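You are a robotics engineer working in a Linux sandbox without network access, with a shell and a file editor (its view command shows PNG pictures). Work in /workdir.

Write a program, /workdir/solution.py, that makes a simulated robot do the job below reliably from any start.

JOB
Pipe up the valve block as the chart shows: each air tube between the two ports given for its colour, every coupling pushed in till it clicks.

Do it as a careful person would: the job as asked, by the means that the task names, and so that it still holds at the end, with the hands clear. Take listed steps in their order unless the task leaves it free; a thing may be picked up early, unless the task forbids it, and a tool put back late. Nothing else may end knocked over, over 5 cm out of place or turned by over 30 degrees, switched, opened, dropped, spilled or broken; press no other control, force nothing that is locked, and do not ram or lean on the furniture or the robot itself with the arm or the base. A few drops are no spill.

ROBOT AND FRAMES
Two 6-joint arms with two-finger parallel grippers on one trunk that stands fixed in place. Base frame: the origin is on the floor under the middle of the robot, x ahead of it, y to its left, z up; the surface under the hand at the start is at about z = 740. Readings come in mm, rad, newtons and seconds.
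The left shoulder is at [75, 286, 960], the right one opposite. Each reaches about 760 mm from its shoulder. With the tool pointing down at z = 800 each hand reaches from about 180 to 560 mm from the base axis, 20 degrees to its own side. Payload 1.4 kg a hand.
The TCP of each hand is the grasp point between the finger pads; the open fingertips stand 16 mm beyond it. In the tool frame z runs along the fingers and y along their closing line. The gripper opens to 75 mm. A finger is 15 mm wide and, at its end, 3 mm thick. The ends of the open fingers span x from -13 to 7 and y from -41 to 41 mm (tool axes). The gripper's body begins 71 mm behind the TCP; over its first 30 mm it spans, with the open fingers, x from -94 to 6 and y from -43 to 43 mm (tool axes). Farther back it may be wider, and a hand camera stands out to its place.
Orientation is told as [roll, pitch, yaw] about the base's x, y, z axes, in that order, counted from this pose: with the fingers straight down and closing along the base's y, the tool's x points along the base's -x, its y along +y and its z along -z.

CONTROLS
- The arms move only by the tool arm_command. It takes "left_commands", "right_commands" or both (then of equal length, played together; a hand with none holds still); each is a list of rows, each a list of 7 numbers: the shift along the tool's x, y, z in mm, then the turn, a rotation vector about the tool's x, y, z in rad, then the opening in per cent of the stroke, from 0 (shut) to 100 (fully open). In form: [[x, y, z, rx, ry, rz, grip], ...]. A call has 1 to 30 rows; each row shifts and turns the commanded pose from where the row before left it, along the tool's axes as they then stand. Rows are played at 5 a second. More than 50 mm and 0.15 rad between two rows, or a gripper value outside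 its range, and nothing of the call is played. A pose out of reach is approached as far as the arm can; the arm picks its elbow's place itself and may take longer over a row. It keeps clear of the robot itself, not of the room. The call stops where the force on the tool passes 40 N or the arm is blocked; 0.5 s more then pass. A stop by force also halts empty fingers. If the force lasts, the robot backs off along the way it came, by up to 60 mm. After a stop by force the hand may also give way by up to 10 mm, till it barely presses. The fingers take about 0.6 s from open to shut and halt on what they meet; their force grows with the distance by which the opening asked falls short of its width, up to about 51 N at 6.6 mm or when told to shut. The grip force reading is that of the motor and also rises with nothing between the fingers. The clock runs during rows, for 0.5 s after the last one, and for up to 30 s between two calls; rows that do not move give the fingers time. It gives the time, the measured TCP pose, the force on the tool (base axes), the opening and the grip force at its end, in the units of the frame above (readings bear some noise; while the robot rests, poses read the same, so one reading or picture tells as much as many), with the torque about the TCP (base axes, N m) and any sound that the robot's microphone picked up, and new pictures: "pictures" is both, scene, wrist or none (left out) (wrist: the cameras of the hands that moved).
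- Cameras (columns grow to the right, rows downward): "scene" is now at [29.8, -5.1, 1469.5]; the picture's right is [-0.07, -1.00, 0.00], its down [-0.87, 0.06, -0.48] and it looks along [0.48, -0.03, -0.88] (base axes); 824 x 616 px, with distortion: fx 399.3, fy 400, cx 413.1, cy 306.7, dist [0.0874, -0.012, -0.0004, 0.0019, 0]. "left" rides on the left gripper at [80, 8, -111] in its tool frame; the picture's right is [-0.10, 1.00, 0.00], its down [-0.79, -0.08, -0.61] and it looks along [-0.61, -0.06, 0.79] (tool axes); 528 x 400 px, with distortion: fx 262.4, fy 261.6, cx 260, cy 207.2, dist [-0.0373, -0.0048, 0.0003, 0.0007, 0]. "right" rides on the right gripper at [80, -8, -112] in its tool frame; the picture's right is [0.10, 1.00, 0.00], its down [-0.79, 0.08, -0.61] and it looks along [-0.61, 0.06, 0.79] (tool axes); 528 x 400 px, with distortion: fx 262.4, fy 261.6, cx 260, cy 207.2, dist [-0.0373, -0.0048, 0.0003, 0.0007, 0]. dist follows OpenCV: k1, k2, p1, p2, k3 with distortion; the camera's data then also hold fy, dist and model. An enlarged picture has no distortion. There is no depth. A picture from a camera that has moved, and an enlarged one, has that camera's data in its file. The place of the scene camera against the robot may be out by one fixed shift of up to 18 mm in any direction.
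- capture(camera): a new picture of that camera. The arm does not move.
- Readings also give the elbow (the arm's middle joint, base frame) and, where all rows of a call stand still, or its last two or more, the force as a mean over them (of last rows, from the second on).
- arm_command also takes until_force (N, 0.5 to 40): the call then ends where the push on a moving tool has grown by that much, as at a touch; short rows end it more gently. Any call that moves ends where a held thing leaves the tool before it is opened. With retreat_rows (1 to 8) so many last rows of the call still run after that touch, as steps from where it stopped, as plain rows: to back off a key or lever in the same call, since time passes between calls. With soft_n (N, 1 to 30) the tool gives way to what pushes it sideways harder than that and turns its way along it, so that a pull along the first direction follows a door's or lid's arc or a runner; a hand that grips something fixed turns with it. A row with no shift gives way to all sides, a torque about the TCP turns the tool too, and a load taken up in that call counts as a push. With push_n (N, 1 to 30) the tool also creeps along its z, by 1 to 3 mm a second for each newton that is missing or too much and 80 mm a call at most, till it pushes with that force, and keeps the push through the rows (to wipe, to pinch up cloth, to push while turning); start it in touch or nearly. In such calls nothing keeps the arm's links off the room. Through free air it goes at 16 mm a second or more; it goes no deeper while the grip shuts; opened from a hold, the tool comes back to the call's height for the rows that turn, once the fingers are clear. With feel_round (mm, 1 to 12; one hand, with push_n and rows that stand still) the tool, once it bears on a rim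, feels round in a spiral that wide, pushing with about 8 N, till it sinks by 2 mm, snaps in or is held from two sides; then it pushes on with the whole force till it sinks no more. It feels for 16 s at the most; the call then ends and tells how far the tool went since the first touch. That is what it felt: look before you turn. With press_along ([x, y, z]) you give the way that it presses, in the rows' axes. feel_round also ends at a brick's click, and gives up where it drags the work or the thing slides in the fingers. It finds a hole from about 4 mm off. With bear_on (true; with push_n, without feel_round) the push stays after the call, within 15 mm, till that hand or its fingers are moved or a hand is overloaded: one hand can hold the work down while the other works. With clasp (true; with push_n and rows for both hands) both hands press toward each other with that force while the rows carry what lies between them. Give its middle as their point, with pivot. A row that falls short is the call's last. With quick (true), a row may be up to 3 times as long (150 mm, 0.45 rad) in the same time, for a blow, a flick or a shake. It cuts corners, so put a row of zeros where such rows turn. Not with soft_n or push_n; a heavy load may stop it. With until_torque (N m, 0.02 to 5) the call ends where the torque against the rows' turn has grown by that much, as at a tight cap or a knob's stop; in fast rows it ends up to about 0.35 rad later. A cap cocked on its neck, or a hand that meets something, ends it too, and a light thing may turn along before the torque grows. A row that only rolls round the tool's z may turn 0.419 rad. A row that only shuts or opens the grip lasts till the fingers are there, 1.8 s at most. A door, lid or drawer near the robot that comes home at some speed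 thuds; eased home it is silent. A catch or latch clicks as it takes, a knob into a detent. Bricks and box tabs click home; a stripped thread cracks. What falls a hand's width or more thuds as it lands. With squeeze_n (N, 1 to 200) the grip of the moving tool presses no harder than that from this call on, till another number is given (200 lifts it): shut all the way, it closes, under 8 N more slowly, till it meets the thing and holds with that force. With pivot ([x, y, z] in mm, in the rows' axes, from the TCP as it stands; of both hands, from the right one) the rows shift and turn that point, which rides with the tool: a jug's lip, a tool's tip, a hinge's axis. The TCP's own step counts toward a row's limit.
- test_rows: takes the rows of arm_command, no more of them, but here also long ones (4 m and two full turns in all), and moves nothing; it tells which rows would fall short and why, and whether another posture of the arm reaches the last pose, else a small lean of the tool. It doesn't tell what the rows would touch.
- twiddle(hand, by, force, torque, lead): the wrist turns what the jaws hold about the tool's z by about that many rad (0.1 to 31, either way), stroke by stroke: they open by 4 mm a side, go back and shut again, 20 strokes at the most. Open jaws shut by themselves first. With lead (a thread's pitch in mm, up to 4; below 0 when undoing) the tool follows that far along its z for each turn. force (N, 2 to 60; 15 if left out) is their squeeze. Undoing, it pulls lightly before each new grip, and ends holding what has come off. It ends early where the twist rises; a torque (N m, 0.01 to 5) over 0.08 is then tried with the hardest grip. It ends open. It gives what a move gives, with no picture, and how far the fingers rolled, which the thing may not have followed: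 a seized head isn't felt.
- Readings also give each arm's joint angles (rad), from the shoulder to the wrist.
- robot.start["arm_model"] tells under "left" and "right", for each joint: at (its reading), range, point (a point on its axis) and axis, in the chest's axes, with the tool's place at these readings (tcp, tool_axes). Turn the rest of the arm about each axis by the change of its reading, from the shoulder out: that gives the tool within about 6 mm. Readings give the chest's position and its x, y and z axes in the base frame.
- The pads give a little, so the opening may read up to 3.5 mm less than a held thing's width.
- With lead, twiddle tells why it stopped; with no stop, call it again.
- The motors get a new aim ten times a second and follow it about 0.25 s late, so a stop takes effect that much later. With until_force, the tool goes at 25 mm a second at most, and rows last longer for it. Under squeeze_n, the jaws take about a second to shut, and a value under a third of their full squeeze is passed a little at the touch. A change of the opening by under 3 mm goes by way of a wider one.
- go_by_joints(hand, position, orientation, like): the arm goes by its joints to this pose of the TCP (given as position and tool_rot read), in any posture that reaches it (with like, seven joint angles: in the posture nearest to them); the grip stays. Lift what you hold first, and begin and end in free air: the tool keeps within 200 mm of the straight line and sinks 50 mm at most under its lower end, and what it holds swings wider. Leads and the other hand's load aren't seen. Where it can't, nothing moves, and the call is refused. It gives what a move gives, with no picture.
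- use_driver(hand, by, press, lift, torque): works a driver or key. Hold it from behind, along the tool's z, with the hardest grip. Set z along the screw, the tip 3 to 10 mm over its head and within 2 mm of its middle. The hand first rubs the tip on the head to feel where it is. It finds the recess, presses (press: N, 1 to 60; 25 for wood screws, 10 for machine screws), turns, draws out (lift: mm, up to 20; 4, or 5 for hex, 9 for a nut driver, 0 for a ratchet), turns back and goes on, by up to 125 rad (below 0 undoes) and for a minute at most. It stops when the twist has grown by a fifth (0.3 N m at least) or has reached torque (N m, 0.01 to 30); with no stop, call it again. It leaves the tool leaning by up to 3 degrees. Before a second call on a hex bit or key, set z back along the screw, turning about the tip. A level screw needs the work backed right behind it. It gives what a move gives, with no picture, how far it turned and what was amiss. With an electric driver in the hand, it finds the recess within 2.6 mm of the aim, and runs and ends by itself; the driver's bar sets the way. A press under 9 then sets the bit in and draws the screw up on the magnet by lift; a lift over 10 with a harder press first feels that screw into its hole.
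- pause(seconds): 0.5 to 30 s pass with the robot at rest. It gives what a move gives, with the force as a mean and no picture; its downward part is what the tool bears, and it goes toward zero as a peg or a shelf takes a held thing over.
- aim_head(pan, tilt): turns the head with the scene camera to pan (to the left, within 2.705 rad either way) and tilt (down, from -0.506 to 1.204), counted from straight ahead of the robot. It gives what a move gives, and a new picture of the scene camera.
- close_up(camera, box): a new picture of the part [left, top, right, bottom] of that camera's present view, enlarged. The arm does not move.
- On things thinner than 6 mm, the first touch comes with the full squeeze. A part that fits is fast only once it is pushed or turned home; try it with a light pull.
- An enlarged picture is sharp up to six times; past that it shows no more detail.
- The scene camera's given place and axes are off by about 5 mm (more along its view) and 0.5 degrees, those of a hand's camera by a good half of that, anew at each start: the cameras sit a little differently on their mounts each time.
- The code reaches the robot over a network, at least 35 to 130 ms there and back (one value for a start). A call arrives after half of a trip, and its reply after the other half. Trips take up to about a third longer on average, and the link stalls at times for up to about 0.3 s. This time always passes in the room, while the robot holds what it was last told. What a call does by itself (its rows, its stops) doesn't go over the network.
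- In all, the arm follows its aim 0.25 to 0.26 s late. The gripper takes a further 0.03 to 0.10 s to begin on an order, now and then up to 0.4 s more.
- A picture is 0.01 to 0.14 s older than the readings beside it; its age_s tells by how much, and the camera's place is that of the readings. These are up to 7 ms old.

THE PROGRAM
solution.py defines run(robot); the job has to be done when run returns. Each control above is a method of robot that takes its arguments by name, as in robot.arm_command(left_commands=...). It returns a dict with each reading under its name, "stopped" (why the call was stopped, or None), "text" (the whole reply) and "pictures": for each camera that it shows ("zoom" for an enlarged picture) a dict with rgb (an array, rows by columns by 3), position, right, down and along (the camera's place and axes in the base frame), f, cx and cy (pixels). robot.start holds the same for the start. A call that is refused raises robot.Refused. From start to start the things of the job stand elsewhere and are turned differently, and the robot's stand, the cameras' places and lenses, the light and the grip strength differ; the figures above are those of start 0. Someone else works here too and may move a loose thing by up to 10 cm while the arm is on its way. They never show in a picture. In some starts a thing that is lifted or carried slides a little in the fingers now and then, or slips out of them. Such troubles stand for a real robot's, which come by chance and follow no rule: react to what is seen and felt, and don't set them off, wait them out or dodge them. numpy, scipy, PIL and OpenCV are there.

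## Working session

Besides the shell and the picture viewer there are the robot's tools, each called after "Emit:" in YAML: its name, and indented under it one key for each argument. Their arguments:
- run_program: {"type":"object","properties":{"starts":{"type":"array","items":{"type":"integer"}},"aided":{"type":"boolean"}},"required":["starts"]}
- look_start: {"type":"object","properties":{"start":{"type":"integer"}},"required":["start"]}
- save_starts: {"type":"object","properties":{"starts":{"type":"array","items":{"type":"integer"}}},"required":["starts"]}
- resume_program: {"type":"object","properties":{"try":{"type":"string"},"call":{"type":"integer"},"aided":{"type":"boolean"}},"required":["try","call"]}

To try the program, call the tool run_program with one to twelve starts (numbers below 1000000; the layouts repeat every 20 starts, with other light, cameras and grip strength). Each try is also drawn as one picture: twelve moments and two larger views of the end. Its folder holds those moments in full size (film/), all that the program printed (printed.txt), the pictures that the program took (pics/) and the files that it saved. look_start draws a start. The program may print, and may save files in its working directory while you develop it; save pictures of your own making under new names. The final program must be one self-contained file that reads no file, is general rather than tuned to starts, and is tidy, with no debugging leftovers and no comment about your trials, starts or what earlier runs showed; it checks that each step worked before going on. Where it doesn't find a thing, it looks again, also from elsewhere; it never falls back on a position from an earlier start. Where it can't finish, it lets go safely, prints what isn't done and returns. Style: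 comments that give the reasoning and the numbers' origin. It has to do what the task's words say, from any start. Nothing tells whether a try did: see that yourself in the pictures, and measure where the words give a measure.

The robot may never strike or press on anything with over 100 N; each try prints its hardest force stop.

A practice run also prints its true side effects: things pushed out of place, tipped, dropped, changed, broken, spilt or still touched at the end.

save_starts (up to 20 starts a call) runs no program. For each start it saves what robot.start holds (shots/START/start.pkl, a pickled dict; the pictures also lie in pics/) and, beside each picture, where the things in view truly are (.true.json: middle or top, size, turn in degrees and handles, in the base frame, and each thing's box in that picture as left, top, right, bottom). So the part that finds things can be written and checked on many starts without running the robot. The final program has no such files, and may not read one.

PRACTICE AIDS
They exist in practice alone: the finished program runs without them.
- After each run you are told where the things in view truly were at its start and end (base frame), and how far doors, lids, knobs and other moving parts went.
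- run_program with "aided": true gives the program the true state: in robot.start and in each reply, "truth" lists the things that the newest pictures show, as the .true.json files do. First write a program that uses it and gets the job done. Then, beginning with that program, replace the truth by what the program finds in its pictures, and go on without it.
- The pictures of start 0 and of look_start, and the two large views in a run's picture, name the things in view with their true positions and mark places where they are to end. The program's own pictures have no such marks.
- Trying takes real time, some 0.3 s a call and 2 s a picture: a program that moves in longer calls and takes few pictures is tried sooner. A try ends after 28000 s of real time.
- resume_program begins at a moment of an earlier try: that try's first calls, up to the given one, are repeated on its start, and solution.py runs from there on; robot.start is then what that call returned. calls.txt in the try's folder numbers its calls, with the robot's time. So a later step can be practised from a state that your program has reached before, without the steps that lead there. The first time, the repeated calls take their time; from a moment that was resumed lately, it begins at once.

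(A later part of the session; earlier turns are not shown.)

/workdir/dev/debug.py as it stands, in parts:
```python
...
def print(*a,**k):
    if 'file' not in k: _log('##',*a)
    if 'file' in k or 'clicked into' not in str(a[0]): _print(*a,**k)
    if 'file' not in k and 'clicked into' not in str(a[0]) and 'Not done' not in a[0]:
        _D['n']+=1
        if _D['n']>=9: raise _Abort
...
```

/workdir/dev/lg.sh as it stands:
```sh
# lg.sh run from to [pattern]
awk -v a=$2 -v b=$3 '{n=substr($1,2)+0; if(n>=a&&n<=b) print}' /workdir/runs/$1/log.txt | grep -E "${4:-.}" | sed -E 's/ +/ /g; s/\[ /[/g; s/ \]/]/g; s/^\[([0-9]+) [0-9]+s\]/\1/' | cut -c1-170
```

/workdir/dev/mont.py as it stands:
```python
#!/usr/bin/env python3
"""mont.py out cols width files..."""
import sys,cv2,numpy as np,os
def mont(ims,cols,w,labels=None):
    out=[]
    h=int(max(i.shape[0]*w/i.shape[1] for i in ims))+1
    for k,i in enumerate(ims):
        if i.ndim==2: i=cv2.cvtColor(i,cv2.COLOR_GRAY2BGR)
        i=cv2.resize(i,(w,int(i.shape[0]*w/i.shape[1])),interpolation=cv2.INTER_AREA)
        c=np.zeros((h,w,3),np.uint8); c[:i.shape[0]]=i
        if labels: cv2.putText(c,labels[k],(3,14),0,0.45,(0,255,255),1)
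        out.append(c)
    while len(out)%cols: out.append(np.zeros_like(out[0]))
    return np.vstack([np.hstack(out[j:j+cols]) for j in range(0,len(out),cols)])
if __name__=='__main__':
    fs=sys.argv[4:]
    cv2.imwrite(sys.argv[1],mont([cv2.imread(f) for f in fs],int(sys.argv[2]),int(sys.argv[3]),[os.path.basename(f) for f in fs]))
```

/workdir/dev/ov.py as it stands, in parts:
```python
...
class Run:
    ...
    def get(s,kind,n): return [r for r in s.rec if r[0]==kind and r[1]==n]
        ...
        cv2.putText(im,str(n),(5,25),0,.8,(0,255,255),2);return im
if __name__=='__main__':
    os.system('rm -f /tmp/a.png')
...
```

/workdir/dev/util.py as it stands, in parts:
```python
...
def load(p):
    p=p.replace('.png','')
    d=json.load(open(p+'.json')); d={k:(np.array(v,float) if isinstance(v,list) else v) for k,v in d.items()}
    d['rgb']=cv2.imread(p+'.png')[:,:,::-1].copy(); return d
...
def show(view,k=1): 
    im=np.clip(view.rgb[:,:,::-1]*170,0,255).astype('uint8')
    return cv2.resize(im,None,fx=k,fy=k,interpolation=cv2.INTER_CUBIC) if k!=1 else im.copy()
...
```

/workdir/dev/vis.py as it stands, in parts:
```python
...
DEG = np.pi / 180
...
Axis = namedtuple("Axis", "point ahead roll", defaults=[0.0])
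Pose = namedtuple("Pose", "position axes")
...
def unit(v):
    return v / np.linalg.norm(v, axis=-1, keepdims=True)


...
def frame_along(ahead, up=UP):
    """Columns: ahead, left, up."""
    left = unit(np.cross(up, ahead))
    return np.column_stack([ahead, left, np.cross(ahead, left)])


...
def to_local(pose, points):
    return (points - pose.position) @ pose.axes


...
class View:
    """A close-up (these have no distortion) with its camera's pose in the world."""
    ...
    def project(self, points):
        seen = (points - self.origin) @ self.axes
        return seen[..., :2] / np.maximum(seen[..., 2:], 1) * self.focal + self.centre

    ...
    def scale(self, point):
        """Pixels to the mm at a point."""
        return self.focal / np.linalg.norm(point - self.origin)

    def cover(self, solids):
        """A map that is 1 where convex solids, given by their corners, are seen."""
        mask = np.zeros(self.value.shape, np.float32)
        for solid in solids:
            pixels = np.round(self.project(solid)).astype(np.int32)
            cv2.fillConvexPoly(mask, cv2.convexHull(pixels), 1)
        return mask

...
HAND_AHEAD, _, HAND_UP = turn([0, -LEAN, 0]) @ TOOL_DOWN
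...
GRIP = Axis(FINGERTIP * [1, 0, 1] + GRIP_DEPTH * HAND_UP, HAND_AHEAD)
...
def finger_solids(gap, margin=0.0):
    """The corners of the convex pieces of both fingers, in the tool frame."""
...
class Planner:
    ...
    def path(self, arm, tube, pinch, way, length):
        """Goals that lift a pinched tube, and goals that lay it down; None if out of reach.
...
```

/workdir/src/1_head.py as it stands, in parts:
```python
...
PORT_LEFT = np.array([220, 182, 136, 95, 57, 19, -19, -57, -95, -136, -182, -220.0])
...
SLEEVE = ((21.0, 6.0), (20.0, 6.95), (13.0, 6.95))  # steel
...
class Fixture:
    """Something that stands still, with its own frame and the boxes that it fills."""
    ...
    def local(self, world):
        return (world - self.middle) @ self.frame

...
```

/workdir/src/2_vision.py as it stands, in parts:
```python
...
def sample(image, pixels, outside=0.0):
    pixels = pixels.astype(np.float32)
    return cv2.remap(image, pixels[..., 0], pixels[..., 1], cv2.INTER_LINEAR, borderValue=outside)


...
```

View /tmp/a.png

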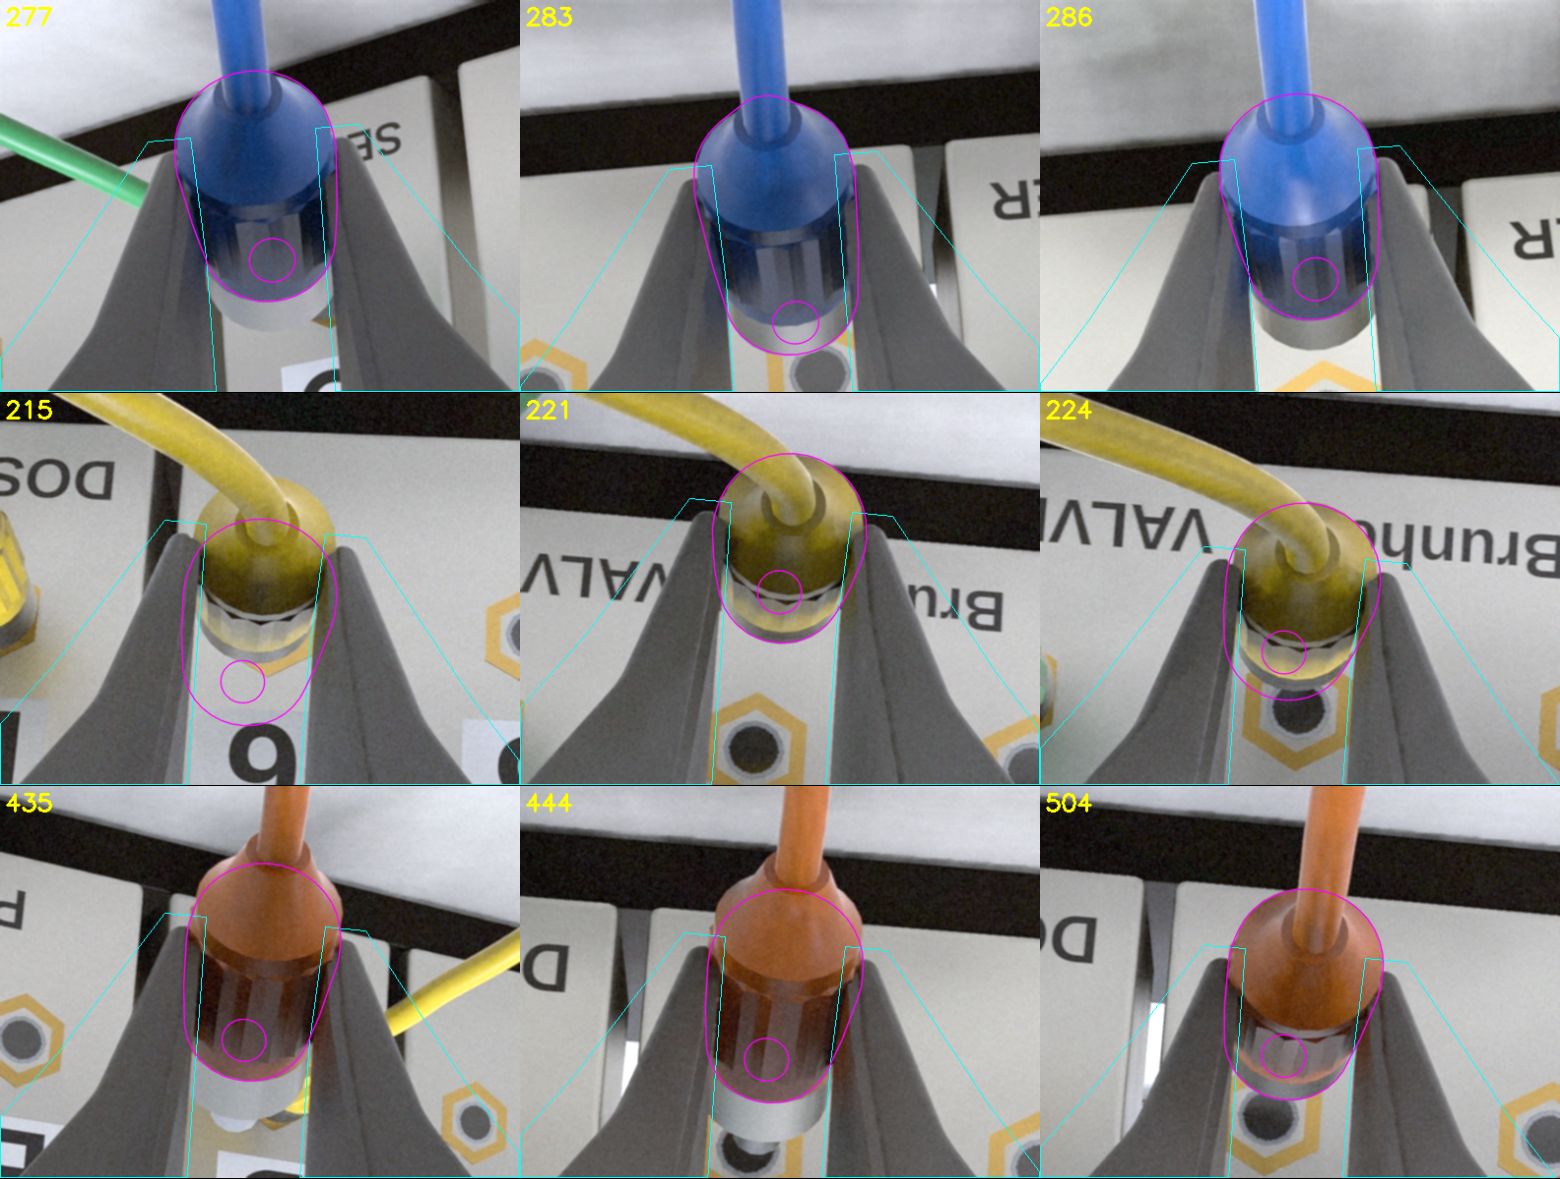

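```bash
cd /workdir; cat > dev/mkholds.py <<'E'
# collects all hold views into one file, each resampled to a common virtual camera
from ov import *
out=[]
for d in sorted(glob.glob('/workdir/runs/0[2-9]*')):
    name=os.path.basename(d)
    if name<'024' or not os.path.exists(d+'/rec.pkl'): continue
    R=Run(name);seen=set()
    for r in R.rec:
        if r[0]=='coupling' and r[1] not in seen and R.get('hand',r[1]) and R.get('hand',r[1])[0][4]<16:
            seen.add(r[1]);vr=R.get('view',r[1])[0];h=R.get('hand',r[1])[0]
            if len(vr)<9: continue
            P=S.Pose(*h[3]);a=S.Axis(*r[5])
            out.append(dict(run=name,n=r[1],colour=r[2],side=h[2],gap=h[4],jpg=vr[8],f=vr[4],cx=vr[5],cy=vr[6],origin=S.to_local(P,vr[2]),axes=P.axes.T@vr[3],old=(S.to_local(P,a.point),a.ahead@P.axes),share=r[6]))
pickle.dump(out,open('/workdir/dev/holds.pkl','wb'));print(len(out))
E
python dev/mkholds.py
cat > dev/hv.py <<'E'
from util import *
import vis as S
H=pickle.load(open('/workdir/dev/holds.pkl','rb'))
F=S.frame_along(S.HAND_AHEAD,S.HAND_UP)
def view(h):
    v=S.View(dict(rgb=cv2.imdecode(h['jpg'],1),f=h['f'],cx=h['cx'],cy=h['cy']),h['origin'],h['axes'])
    v.fingers=v.cover(S.finger_solids(h['gap'],0.3));return v
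def par(a):
    d=a[1]@F;p=(a[0]-S.GRIP.point)@F
    return np.array([p[0],p[2],np.arcsin(d[2])/S.DEG,p[2]+30*d[2]])
def crop(v,axes=(),text='',g=0.6,w=170):
    im=(255*(show(v)/255.)**g).astype('uint8')
    for a,col in zip(axes,((255,0,255),(0,255,0))):
        Fa=S.frame_along(a[1],S.HAND_UP)
        for s,r,an in ((-14,3.05,(-1,1)),(-6.5,6.95,(-3.1,3.1)),(13,6.95,(-1,1)),(20,6.95,(-1,1))):
            t=np.linspace(*an,int(an[1]*r/1.6)+2)
            for u in v.project(a[0]+np.column_stack([t*0+s,r*np.sin(t),r*np.cos(t)])@Fa.T): cv2.circle(im,tuple(np.round(u*16).astype(int)),24,col,-1,cv2.LINE_AA,4)
    c=v.project(S.GRIP.point+[0,0,0]+3*S.HAND_UP);k=v.scale(S.GRIP.point)/(w/19)
    im=cv2.warpAffine(im,np.array([[k,0,c[0]-k*w/2],[0,k,c[1]-k*w*.85]]),(w,int(w*1.7)),flags=cv2.WARP_INVERSE_MAP|cv2.INTER_CUBIC)
    for i,t in enumerate(text.split('\n')): cv2.putText(im,t,(2,12+13*i),0,.42,(0,0,0),3);cv2.putText(im,t,(2,12+13*i),0,.42,(0,255,255),1)
    return im
def sheet(ims,cols=10):
    ims=ims+[ims[0]*0]*(-len(ims)%cols)
    cv2.imwrite('/tmp/a.png',np.vstack([np.hstack(ims[i:i+cols]) for i in range(0,len(ims),cols)]))
if __name__=='__main__':
    I=[i for i,h in enumerate(H) if h['colour']==sys.argv[1]][::int(sys.argv[2])][-40:]
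    sheet([crop(view(H[i]),[],f"{i}") for i in I])
E
python dev/hv.py black 2
```

```text
487
```

View /tmp/a.png

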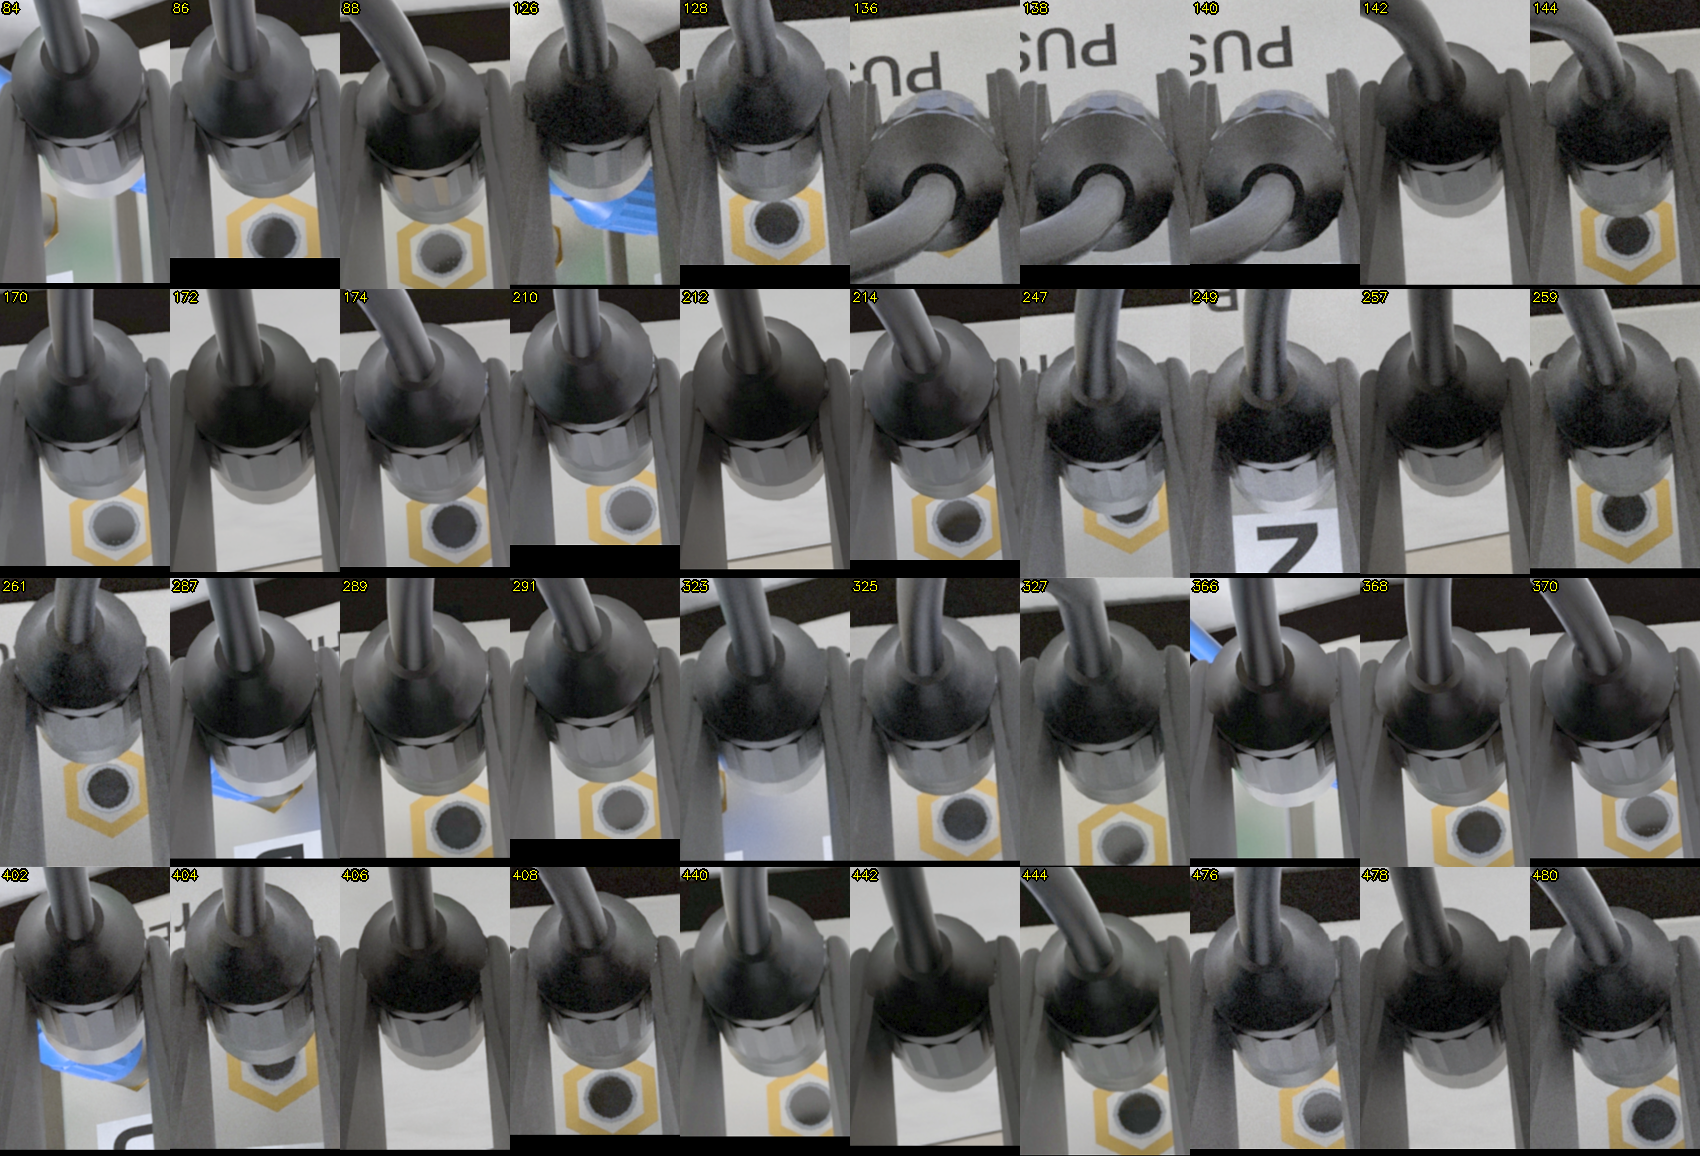

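```bash
cd /workdir; cat > dev/hp.py <<'E'
from hv import *
def orient(v,sig=1.0,eps=0.012):
    im=np.log(cv2.GaussianBlur(v.rgb,(0,0),sig)+0.15)
    gx,gy=(cv2.Sobel(im,cv2.CV_32F,*o,scale=1/8) for o in ((1,0),(0,1)))
    xx,yy,xy=(gx*gx).mean(2),(gy*gy).mean(2),(gx*gy).mean(2)
    return (xx-yy)/(xx+yy+eps**2),2*xy/(xx+yy+eps**2)
prof=np.array(sorted(S.SLEEVE[1:]+S.BODY))
st=np.arange(-14,28,.25);rad=np.interp(st,*prof.T)
t=np.linspace(-.8,.8,17)
pts=np.stack([st[:,None]+0*t,rad[:,None]*np.sin(t),rad[:,None]*np.cos(t)],-1)
out={}
for h in H:
    if h['share']<.87: continue
    v=view(h);a=h['old'];c,s=orient(v)
    px=v.project(a[0]+pts@S.frame_along(a[1],S.HAND_UP).T)
    tg=np.gradient(px,axis=1);an=np.arctan2(tg[...,1],tg[...,0])*2
    out.setdefault(h['colour'],[]).append((-(S.sample(c,px)*np.cos(an)+S.sample(s,px)*np.sin(an))).mean(1))
im=np.full((600,1400,3),255,np.uint8)
cols=dict(black=(0,0,0),red=(0,0,255),blue=(255,0,0),green=(0,160,0),yellow=(0,200,200),orange=(0,120,255))
for x in range(-14,28,2): cv2.line(im,(int((x+15)*32),0),(int((x+15)*32),600),(220,220,220));cv2.putText(im,str(x),(int((x+15)*32),590),0,.4,(0,0,0))
cv2.line(im,(0,400),(1400,400),(0,0,0))
for k,o in out.items():
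    print(k,len(o));cv2.polylines(im,[np.column_stack([(st+15)*32,400-400*np.mean(o,0)]).astype('int32')],False,cols[k],1,cv2.LINE_AA)
print(v.scale(S.GRIP.point),v.value.shape,(v.origin-S.GRIP.point)@F)
cv2.imwrite('/tmp/a.png',im)
E
python dev/hp.py
```

```text
blue 24
green 10
yellow 24
red 11
orange 12
black 26
10.696715057265513 (399, 528) [-137.77   -7.44   45.17]
```

View /tmp/a.png

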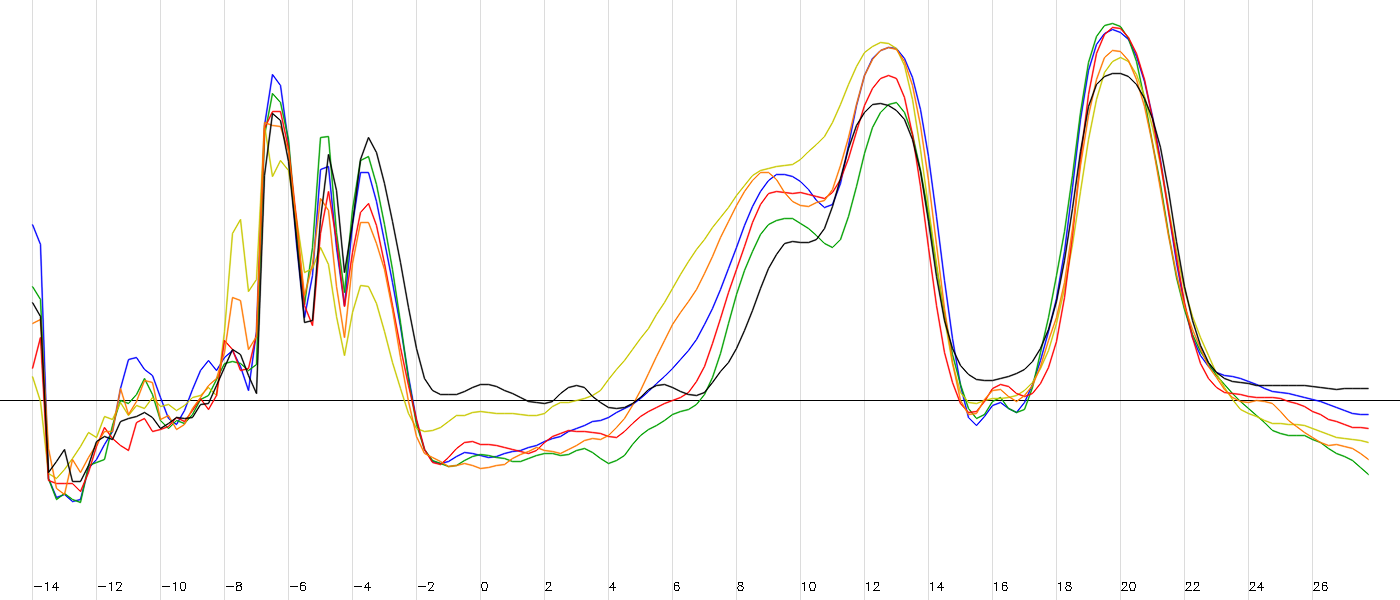

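```bash
cd /workdir; cat > dev/hn.py <<'E'
from hv import *
from vis import *
import time
# (ahead, radius, weight, angles from the top)
TOP=np.linspace(-0.9,0.9,14)
ARCS=((-14,3.05,0.6,1.6*TOP),(-10,5.1,-0.4,TOP),(-6.5,6.95,1,TOP),(-6.5,6.95,1.2,np.pi+np.sign(TOP)*0.4+TOP),(-3.7,7.2,0.5,TOP),(0,7.2,-0.5,TOP),(4,7.2,-0.5,TOP),(13,6.95,1,TOP),(16.4,6.95,-0.6,TOP),(20,6.95,1,TOP))
def grain(v,sig,eps=0.012):
    im=np.log(cv2.GaussianBlur(v.rgb,(0,0),1.0)+0.15)
    g=cv2.Sobel(im,cv2.CV_32F,1,0,scale=1/8)+1j*cv2.Sobel(im,cv2.CV_32F,0,1,scale=1/8)
    z=(g**2).mean(2)/((np.abs(g)**2).mean(2)+eps**2)
    return cv2.GaussianBlur(np.dstack([z.real,z.imag]).astype('float32'),(0,0),sig)
def fit_held(v,guess,up):
    frame=frame_along(guess.ahead,up)
    pts=np.array([(s,r*np.sin(a),r*np.cos(a)) for s,r,w,A in ARCS for a in A]);W=np.array([w/len(A) for s,r,w,A in ARCS for a in A])
    px=lambda p: v.project(guess.point+p@frame.T)
    tg=px(pts+0.01*np.cross([1,0,0],pts))-px(pts);an=2*np.arctan2(tg[:,1],tg[:,0])
    want=(-W[:,None]*np.column_stack([np.cos(an),np.sin(an)])).astype('float32')
    g=grain(v,1.0)
    def rate(X):
        a,l,u,p,y=X.T[...,None];s,b,c=pts.T
        P=np.stack([a+s*np.cos(p)-c*np.sin(p),l+b+y*s,u+s*np.sin(p)+c*np.cos(p)],-1)
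        return (sample(g,px(P))*want).sum((1,2))
    sig=np.array([2.5,.4,2.5,8*DEG,1*DEG])
    def best(c,steps,counts,k):
        X=c+np.stack(np.meshgrid(*[np.arange(-n,n+1) for n in counts]),-1).reshape(-1,5)*steps
        r=np.concatenate([rate(x) for x in np.array_split(X,1+len(X)//5000)])
        m=r-0.04*((X/sig)**2).sum(1)
        return X,m,r
    X,m,r=best(np.array([-1,0,0,6*DEG,0]),[2.5,.4,.2,.8*DEG,0],(2,1,28,25,0),1)
    i=m.argmax();tip=X[:,2]+30*X[:,3]+0.28*X[:,0];second=m[np.abs(tip-tip[i])>1.3].max()
    X2,m2,r2=best(X[i],[.7,.15,.12,.3*DEG,.5*DEG],(3,3,6,3,2),1)
    j=m2.argmax();a,l,u,p,y=X2[j]
    return Axis(guess.point+frame@[a,l,u],unit(frame@[np.cos(p),y,np.sin(p)])),r2[j],m[i]-second
def one(i):
    cv2.setNumThreads(1);t=time.process_time();r=fit_held(view(H[i]),GRIP,HAND_UP);return tuple(r[0]),r[1],r[2],time.process_time()-t
if __name__=='__main__':
    from multiprocessing import Pool
    R=Pool().map(one,range(len(H)));pickle.dump(R,open('/tmp/hn.pkl','wb'))
    print('time',np.mean([r[3] for r in R]),'score pct',np.percentile([r[1] for r in R],[1,3,10,50]),'margin',np.percentile([r[2] for r in R],[1,3,10,50]))
    D=np.array([par(r[0])-par(h['old']) for r,h in zip(R,H)]);e=D[:,3]+.28*D[:,0];print(np.median(D,0),np.percentile(np.abs(e),[50,80,90,95]))
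    I=np.argsort(-np.abs(e))[:40];I.sort()
    sheet([crop(view(H[i]),[R[i][0]],f"{i} {e[i]:.1f}\n{R[i][1]:.1f} {R[i][2]:.1f}") for i in I])
E
nproc; OMP_NUM_THREADS=1 OPENBLAS_NUM_THREADS=1 python dev/hn.py
```

```text
2
time 1.0255750706940454 score pct [1.62 2.55 3.48 3.94] margin [0.09 0.22 0.67 1.16]
[ 1.45 -0.38  0.1  -0.31] [0.1  0.32 1.02 1.74]
```

View /tmp/a.png

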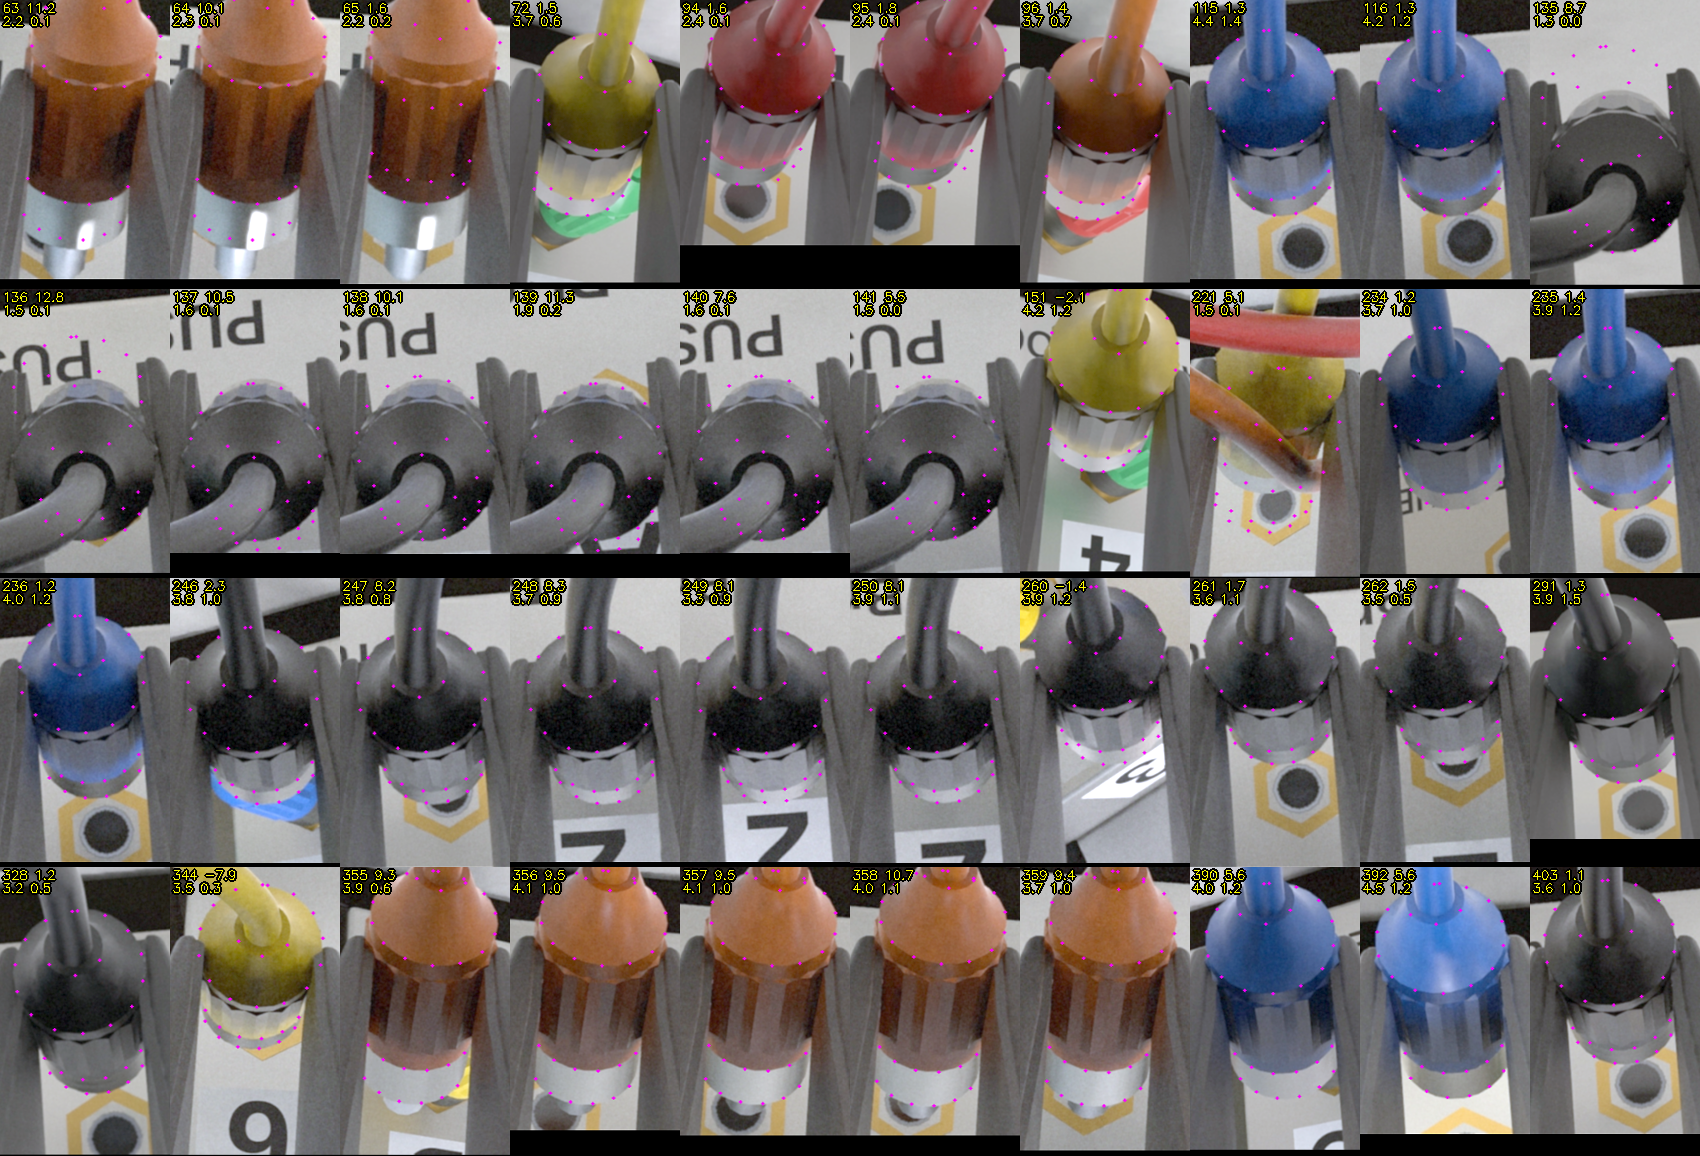

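```bash
cd /workdir; cat > dev/hc.py <<'E'
from hv import *
import re
R=pickle.load(open('/tmp/hn.pkl','rb'))
print([(i,H[i]['run'],H[i]['n'],round(float(r[1]),1)) for i,r in enumerate(R) if r[1]<3.2])
rows=[]
for run in sorted({h['run'] for h in H}):
    if run<'029':continue
    d='/workdir/runs/'+run;rec=pickle.load(open(d+'/rec.pkl','rb'));P={r[1]:r for r in rec if r[0]=='play'};B=S.Fixture(*rec[-1][2][0],())
    for l in open(d+'/log.txt'):
        if 'HEARD snap' in l:
            n=int(l[1:].split()[0]);I=[i for i,h in enumerate(H) if h['run']==run and h['n']<n][-2:];i=I[-1]
            if n+2 not in P: continue
            pl=P[n+2][8];t=B.local(pl[0]+30*pl[1]);t[1]-=S.PORT_LEFT[np.abs(S.PORT_LEFT-t[1]).argmin()]
            tip=lambda a:(a[0]+30*a[1]-S.GRIP.point-30*S.GRIP.ahead)@F
            rows.append([t,t-tip(H[i]['old'])+tip(R[i][0]),t-tip(H[i]['old']),tip(R[I[0]][0])-tip(R[i][0]),tip(H[I[0]]['old'])-tip(H[i]['old'])])
rows=np.array(rows);print(len(rows))
for k,n in enumerate(('old','new','nominal','new repeat','old repeat')): print(n,np.median(rows[:,k],0),rows[:,k].std(0),np.abs(rows[:,k]-np.median(rows[:,k],0)).max(0))
print(np.sort(rows[:,1,0]).round(1))
E
python dev/hc.py
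```

```text
[(12, '024_start10', 660, 2.7), (13, '024_start10', 667, 2.6), (14, '024_start10', 670, 2.7), (38, '024_start3', 686, 1.6), (40, '024_start3', 696, 2.9), (41, '024_start3', 711, 3.2), (49, '027_start1', 128, 3.0), (50, '027_start1', 134, 3.2), (51, '027_start1', 137, 3.1), (62, '027_start1', 435, 1.9), (63, '027_start1', 438, 2.2), (64, '027_start1', 454, 2.3), (65, '027_start1', 457, 2.2), (93, '029_start21', 613, 2.9), (94, '029_start21', 619, 2.4), (95, '029_start21', 622, 2.4), (135, '029_start30', 661, 1.3), (136, '029_start30', 668, 1.5), (137, '029_start30', 671, 1.6), (138, '029_start30', 687, 1.6), (139, '029_start30', 690, 1.9), (140, '029_start30', 706, 1.6), (141, '029_start30', 709, 1.5), (221, '030_start3', 806, 1.5), (258, '030_start30', 685, 3.0), (259, '030_start30', 688, 2.9), (328, '031_start2', 598, 3.2), (346, '031_start3', 224, 2.8), (480, '031_start9', 526, 3.2)]
129
old [ 8.66 -0.05  0.28] [1.92 0.71 0.48] [6.16 2.98 2.16]
new [10.04 -0.06 -0.02] [0.74 0.71 0.45] [2.13 2.9  2.54]
nominal [ 9.43 -0.09  0.39] [1.55 0.71 1.47] [5.64 2.61 5.08]
new repeat [0. 0. 0.] [0.76 0.15 0.16] [2.1  0.41 0.6 ]
old repeat [-0.08  0.    0.04] [1.28 0.09 0.32] [4.82 0.61 1.99]
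[ 8.1  8.3  8.4  8.5  8.5  8.6  8.7  8.8  8.8  8.9  9.   9.   9.1  9.1  9.1  9.1  9.1  9.1  9.1  9.1  9.2  9.2  9.2  9.2  9.2  9.2  9.3  9.3  9.3  9.4  9.4  9.4  9.4
  9.4  9.5  9.5  9.5  9.6  9.6  9.6  9.6  9.6  9.6  9.6  9.7  9.8  9.8  9.8  9.8  9.8  9.8  9.8  9.8  9.9  9.9  9.9  9.9  9.9  9.9  9.9  9.9  9.9 10.  10.  10.  10.
 10.  10.  10.  10.1 10.1 10.1 10.1 10.1 10.1 10.1 10.1 10.1 10.1 10.1 10.2 10.2 10.2 10.2 10.2 10.2 10.2 10.2 10.2 10.2 10.2 10.3 10.3 10.3 10.3 10.4 10.4 10.4 10.4
 10.5 10.5 10.5 10.5 10.5 10.6 10.6 10.6 10.7 10.7 10.7 10.8 10.8 10.8 10.8 10.8 10.8 10.9 11.  11.1 11.1 11.1 11.2 11.2 11.3 11.3 11.4 11.5 11.6 12.2]
```

```bash
cd /workdir; sh dev/lg.sh 031_start5 268 277 | cut -c1-200; sh dev/lg.sh 031_start3 205 215| cut -c1-200;  sh dev/lg.sh 031_start3 425 435| cut -c1-200; sh dev/lg.sh 031_start2 526 552| cut -c1-200; python - <<'E'
import sys;sys.path.insert(0,'dev')
from hv import *
R=pickle.load(open('/tmp/hn.pkl','rb'))
for i,h in enumerate(H):
    p=par(R[i][0])
    if h['run']>'029' and (abs(p[2])>4 or abs(p[1])>2.5) and R[i][1]>2.6: print(h['run'],h['n'],h['colour'],p.round(1))
rec=pickle.load(open('runs/031_start5/rec.pkl','rb'))
for r in rec:
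    if r[0]=='play' and 292<r[1]<298: print(r[1],r[6],r[8][0])
E
```

```text
268 survey blue ['[387.2 134.4 747.] h-29.1 p-0.3 r0 L[-99.2 184.8]', '[419.2 196. 747.] h-31.3 p-0.1 r0 L[-66.9 246.2]'] 1193
268 plan ('Plugging', 'left', '[387.2 134.4 747.] h-29.1 p-0.3 r0 t40', '1') 0.3s
270 sight [385. 134.8 747.8] h-28.8 p-3.4 r0 d [-2.1 -0.7 0.8] [0.9, 0.9]
271 settle 1 [1.1 0.3 -0.6] lag [-6 7 -5 -4 -6 -9]
272 sight [385.6 134.5 746.8] h-28.4 p-1.5 r0 d [0.6 0. -1.] [0.68, 0.88]
273 settle 1 [0.6 0.3 0.1] lag [-6 7 -5 -4 -6 -9]
275 opening 0.0 12.4 50.5 [386. 134.2 746.2] h-28.8 p-1.3 r-0
277 held [-3. 0.3 -1.7] yaw,pitch [-0.3 2.3] tip [-3. 0.2 -0.5] [0.76] 12.4
205 survey yellow ['[427.7 -146. 747.] h-7.2 p-0.3 r0 L[-61. -89.6]'] 453
205 plan ('Plugging', 'right', '[427.7 -146. 747.] h-7.2 p-0.3 r0 t40', '3') 0.0s
207 sight [424.2 -144.9 749.9] h-6.2 p-3.9 r0 d [-3.6 0.6 2.8] [0.76, 0.71]
208 settle 1 [0.9 0.9 -0.7] lag [-4 4 3 -7 -5 -2]
209 sight [420.9 -146.1 750.7] h-6.1 p-4.9 r0 d [-3.2 -1.5 0.7] [0.8, 0.53]
211 settle 2 [0.3 0.1 -0.8] lag [-4 0 7 -8 -5 -3]
213 opening 0.0 12.2 53.1 [422.2 -145.4 751.] h-6.2 p-4.7 r0
215 held [0. -0.2 2.] yaw,pitch [0.1 0.7] tip [0. -0.2 2.3] [0.49] 12.2
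425 survey orange ['[418.3 -293.7 747.] h34.3 p-0.1 r0 L[-70.8 -237.3]', '[387.3 -242.9 747.] h20.7 p-0.2 r0 L[-101.8 -186.4]'] 548
425 plan ('Plugging', 'right', '[387.3 -242.9 747.] h20.7 p-0.2 r0 t40', '6') 0.4s
427 sight [386.2 -242.8 745.4] h21.4 p-2.4 r0 d [-0.9 0.4 -1.6] [0.85, 0.87]
428 settle 1 [1.3 0.6 1.2] lag [-2 3 1 -5 -3 -1]
429 sight [385.7 -242.2 745.2] h21.7 p-1.2 r0 d [-0.2 0.8 -0.2] [0.75, 0.95]
431 settle 2 [0.1 0.6 0.] lag [-5 6 6 -11 -6 -3]
433 opening 0.0 12.2 52.9 [385.5 -241.2 744.8] h21.7 p-1.3 r-0
435 held [-1.5 -0.3 -2.2] yaw,pitch [-0.2 1.7] tip [-1.5 -0.4 -1.3] [0.62] 12.2
526 survey black ['[440.6 260.7 747.] h-25.1 p-0.1 r0 L[-100.4 252.]', '[382.3 361.5 747.] h-79.9 p0.4 r0 L[-158.2 353.]'] 4734
526 plan ('Plugging', 'left', '[382.3 361.5 747.] h-79.9 p0.4 r-7 t40', '2') 0.4s
528 sight [379.3 355.4 747.8] h-81.8 p4.6 r-7 d [5.5 -4.1 0.8] [0.44, 0.86]
529 settle 1 [1.3 0.2 -1.1] lag [0 3 6 -7 2 -1]
530 sight [379.3 356.2 748.3] h-81.7 p6.3 r-7 d [-0.8 0.1 0.5] [0.98, 0.58]
530 ## black: out of the left arm's reach
534 survey black ['[440.6 260.7 747.] h-24.8 p-0.1 r0 L[-100.4 252.1]', '[382.3 361.5 747.] h-79.9 p0.5 r0 L[-158.3 353.1]'] 4740
534 plan ('Plugging', 'left', '[382.3 361.5 747.] h-79.9 p0.5 r-7 t40', '2') 0.3s
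536 sight [379.2 355.8 747.8] h-82.2 p5.2 r-7 d [5.2 -4. 0.8] [0.37, 0.83]
536 ## black: out of the left arm's reach
540 survey black ['[440.5 260.6 747.] h-24.5 p-0.1 r0 L[-100.4 252.]', '[382.3 361.5 747.] h-79.7 p0.4 r0 L[-158.3 353.1]'] 4739
540 plan ('Plugging', 'left', '[440.5 260.6 747.] h-24.5 p-0.1 r0 t40', '2') 0.6s
542 sight [443.9 257.6 743.5] h-25.0 p0.8 r0 d [4.3 -1.4 -3.5] [0.88, 0.88]
543 settle 1 [0.7 0.5 -0.3] lag [0 3 6 -7 2 -1]
544 sight [441.2 258.8 745.8] h-25.1 p-0.3 r0 d [-2.9 -0. 2.3] [0.89, 0.89]
546 settle 2 [0.8 0.4 -0.6] lag [-5 2 8 -12 -6 -8]
548 opening 0.0 12.5 54.2 [443. 258.5 745.9] h-25.1 p-0.0 r0
550 held [-0.8 -0. 0.1] yaw,pitch [-0.1 -0.5] tip [-0.8 -0. -0.1] [0.71] 12.3
552 ports ['[-1.4 -2.2 1.7]0.51']
552 learn left moved [0.5 1.7 -0.9] [0.3 0.2 0.1] err [5.8 6.1 -0.1] [-1.1 -0.2 2.8]
029_start21 167 yellow [ 6.1 -2.7  3.9 -0.6]
029_start21 172 yellow [ 5.4 -2.6  3.6 -0.7]
029_start21 175 yellow [ 5.4 -2.6  3.6 -0.7]
029_start21 479 black [-0.3 -2.6  0.1 -2.6]
029_start21 488 black [-0.3 -2.6 -0.1 -2.7]
029_start21 613 red [ 2.9 -5.8  3.4 -4. ]
029_start21 648 orange [ 5.4 -2.1  4.1  0.1]
029_start30 563 red [-1.4 -3.8 -0.4 -4. ]
029_start30 569 red [-1.  -3.9 -0.4 -4.1]
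029_start30 572 red [-2.4 -3.5 -0.7 -3.9]
030_start21 114 green [-1.  -2.9  1.2 -2.3]
030_start21 119 green [-0.3 -3.1  1.2 -2.5]
030_start21 122 green [-1.7 -2.8  0.9 -2.3]
030_start21 184 yellow [ 0.8 -4.8  0.4 -4.6]
030_start21 191 yellow [ 0.1 -4.6  0.1 -4.6]
030_start21 194 yellow [ 0.1 -4.5  0.1 -4.5]
030_start21 601 red [ 0.8 -3.   0.6 -2.6]
030_start21 607 red [ 0.1 -2.7  0.4 -2.5]
030_start21 610 red [ 0.8 -3.   0.4 -2.8]
030_start3 624 black [-0.6 -2.8  0.1 -2.7]
030_start3 630 black [-0.3 -2.9 -0.1 -3. ]
030_start3 633 black [-1.  -2.7 -0.1 -2.7]
030_start30 292 blue [ 6.1 -2.1  4.2  0.1]
030_start30 714 black [ 0.8 -4.  -0.4 -4.2]
030_start30 719 black [ 0.8 -4.  -0.7 -4.3]
030_start30 722 black [ 0.8 -4.  -0.7 -4.3]
031_start2 177 yellow [ 0.1 -1.7  7.   1.9]
031_start2 188 yellow [ 0.1 -1.7  7.   1.9]
031_start2 193 yellow [ 0.4 -1.8  7.1  1.9]
031_start2 437 orange [ 0.8 -3.4  0.4 -3.2]
031_start2 443 orange [ 0.8 -3.4  0.4 -3.2]
031_start2 446 orange [ 1.5 -3.5  0.4 -3.3]
031_start3 215 yellow [ 4.7 -4.6 -4.4 -6.9]
031_start3 221 yellow [ 4.  -4.4 -4.4 -6.7]
031_start3 224 yellow [ 3.6 -4.3 -4.4 -6.6]
031_start3 238 yellow [ 5.4 -4.7 -3.  -6.2]
031_start3 241 yellow [ 5.4 -4.8 -2.8 -6.2]
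031_start3 338 blue [-0.3 -3.2  4.7 -0.8]
031_start3 343 blue [-0.3 -3.2  4.7 -0.8]
031_start3 346 blue [-0.3 -3.2  4.7 -0.8]
031_start3 435 orange [ 2.9 -4.6 22.1  6.7]
031_start3 441 orange [ 2.2 -4.3 22.   6.9]
031_start3 444 orange [ 2.2 -4.3 22.   6.9]
031_start3 460 orange [ 2.2 -4.3 23.1  7.5]
031_start3 463 orange [ 2.2 -4.2 22.8  7.4]
031_start3 498 orange [ 0.8 -3.9  0.1 -3.8]
031_start3 504 orange [ 0.1 -3.6  0.1 -3.6]
031_start3 507 orange [ 0.8 -3.9  0.1 -3.8]
031_start5 115 green [ 0.1 -3.5  0.1 -3.5]
031_start5 120 green [-0.6 -3.4  0.1 -3.3]
031_start5 124 green [ 0.1 -3.6  0.4 -3.4]
031_start5 277 blue [ 0.8 -2.4 12.4  4.1]
031_start5 283 blue [ 0.1 -2.2 12.4  4.2]
031_start5 286 blue [ 1.5 -2.6 12.4  3.8]
031_start5 380 orange [ 0.1 -2.9  0.1 -2.9]
031_start5 385 orange [-0.6 -2.8  0.1 -2.7]
031_start5 388 orange [-0.6 -2.8  0.1 -2.7]
031_start5 484 black [ 0.1 -2.8 -0.2 -2.9]
031_start5 489 black [-1.  -2.6 -0.4 -2.8]
031_start5 492 black [-0.6 -2.7 -0.2 -2.8]
031_start5 522 black [ 0.8 -3.   0.4 -2.8]
031_start5 538 black [ 2.6 -2.6 -0.4 -2.8]
031_start5 544 black [ 2.9 -2.8 -0.4 -3. ]
031_start7 78 green [-1.7 -2.8 -0.7 -3.1]
031_start7 84 green [-1.7 -2.8 -0.9 -3.2]
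031_start7 88 green [-1.7 -2.8 -1.  -3.3]
031_start7 630 red [ 3.3 -4.1  3.3 -2.4]
031_start7 636 red [ 4.  -4.3  3.3 -2.6]
031_start7 639 red [ 4.7 -4.5  3.6 -2.6]
031_start9 213 yellow [ 2.2 -3.4  0.9 -3. ]
031_start9 218 yellow [ 1.5 -3.2  0.9 -2.7]
031_start9 221 yellow [ 1.5 -3.2  0.9 -2.7]
031_start9 622 red [ 0.8 -2.9  0.9 -2.4]
031_start9 628 red [ 0.8 -2.8  0.9 -2.4]
031_start9 631 red [ 0.8 -2.9  0.9 -2.4]
293 [-2.3, 0.5, 0.7] [456.72  45.71 779.01]
294 [-4.0, -1.2, -4.6] [459.09  45.11 778.24]
295 [2.3, -2.0, -2.8] [461.33  45.58 778.12]
296 [9.3, -3.0, -6.1] [459.08  42.74 776.84]
297 [-3.2, 1.2, -1.3] [460.93  45.52 778.34]
```

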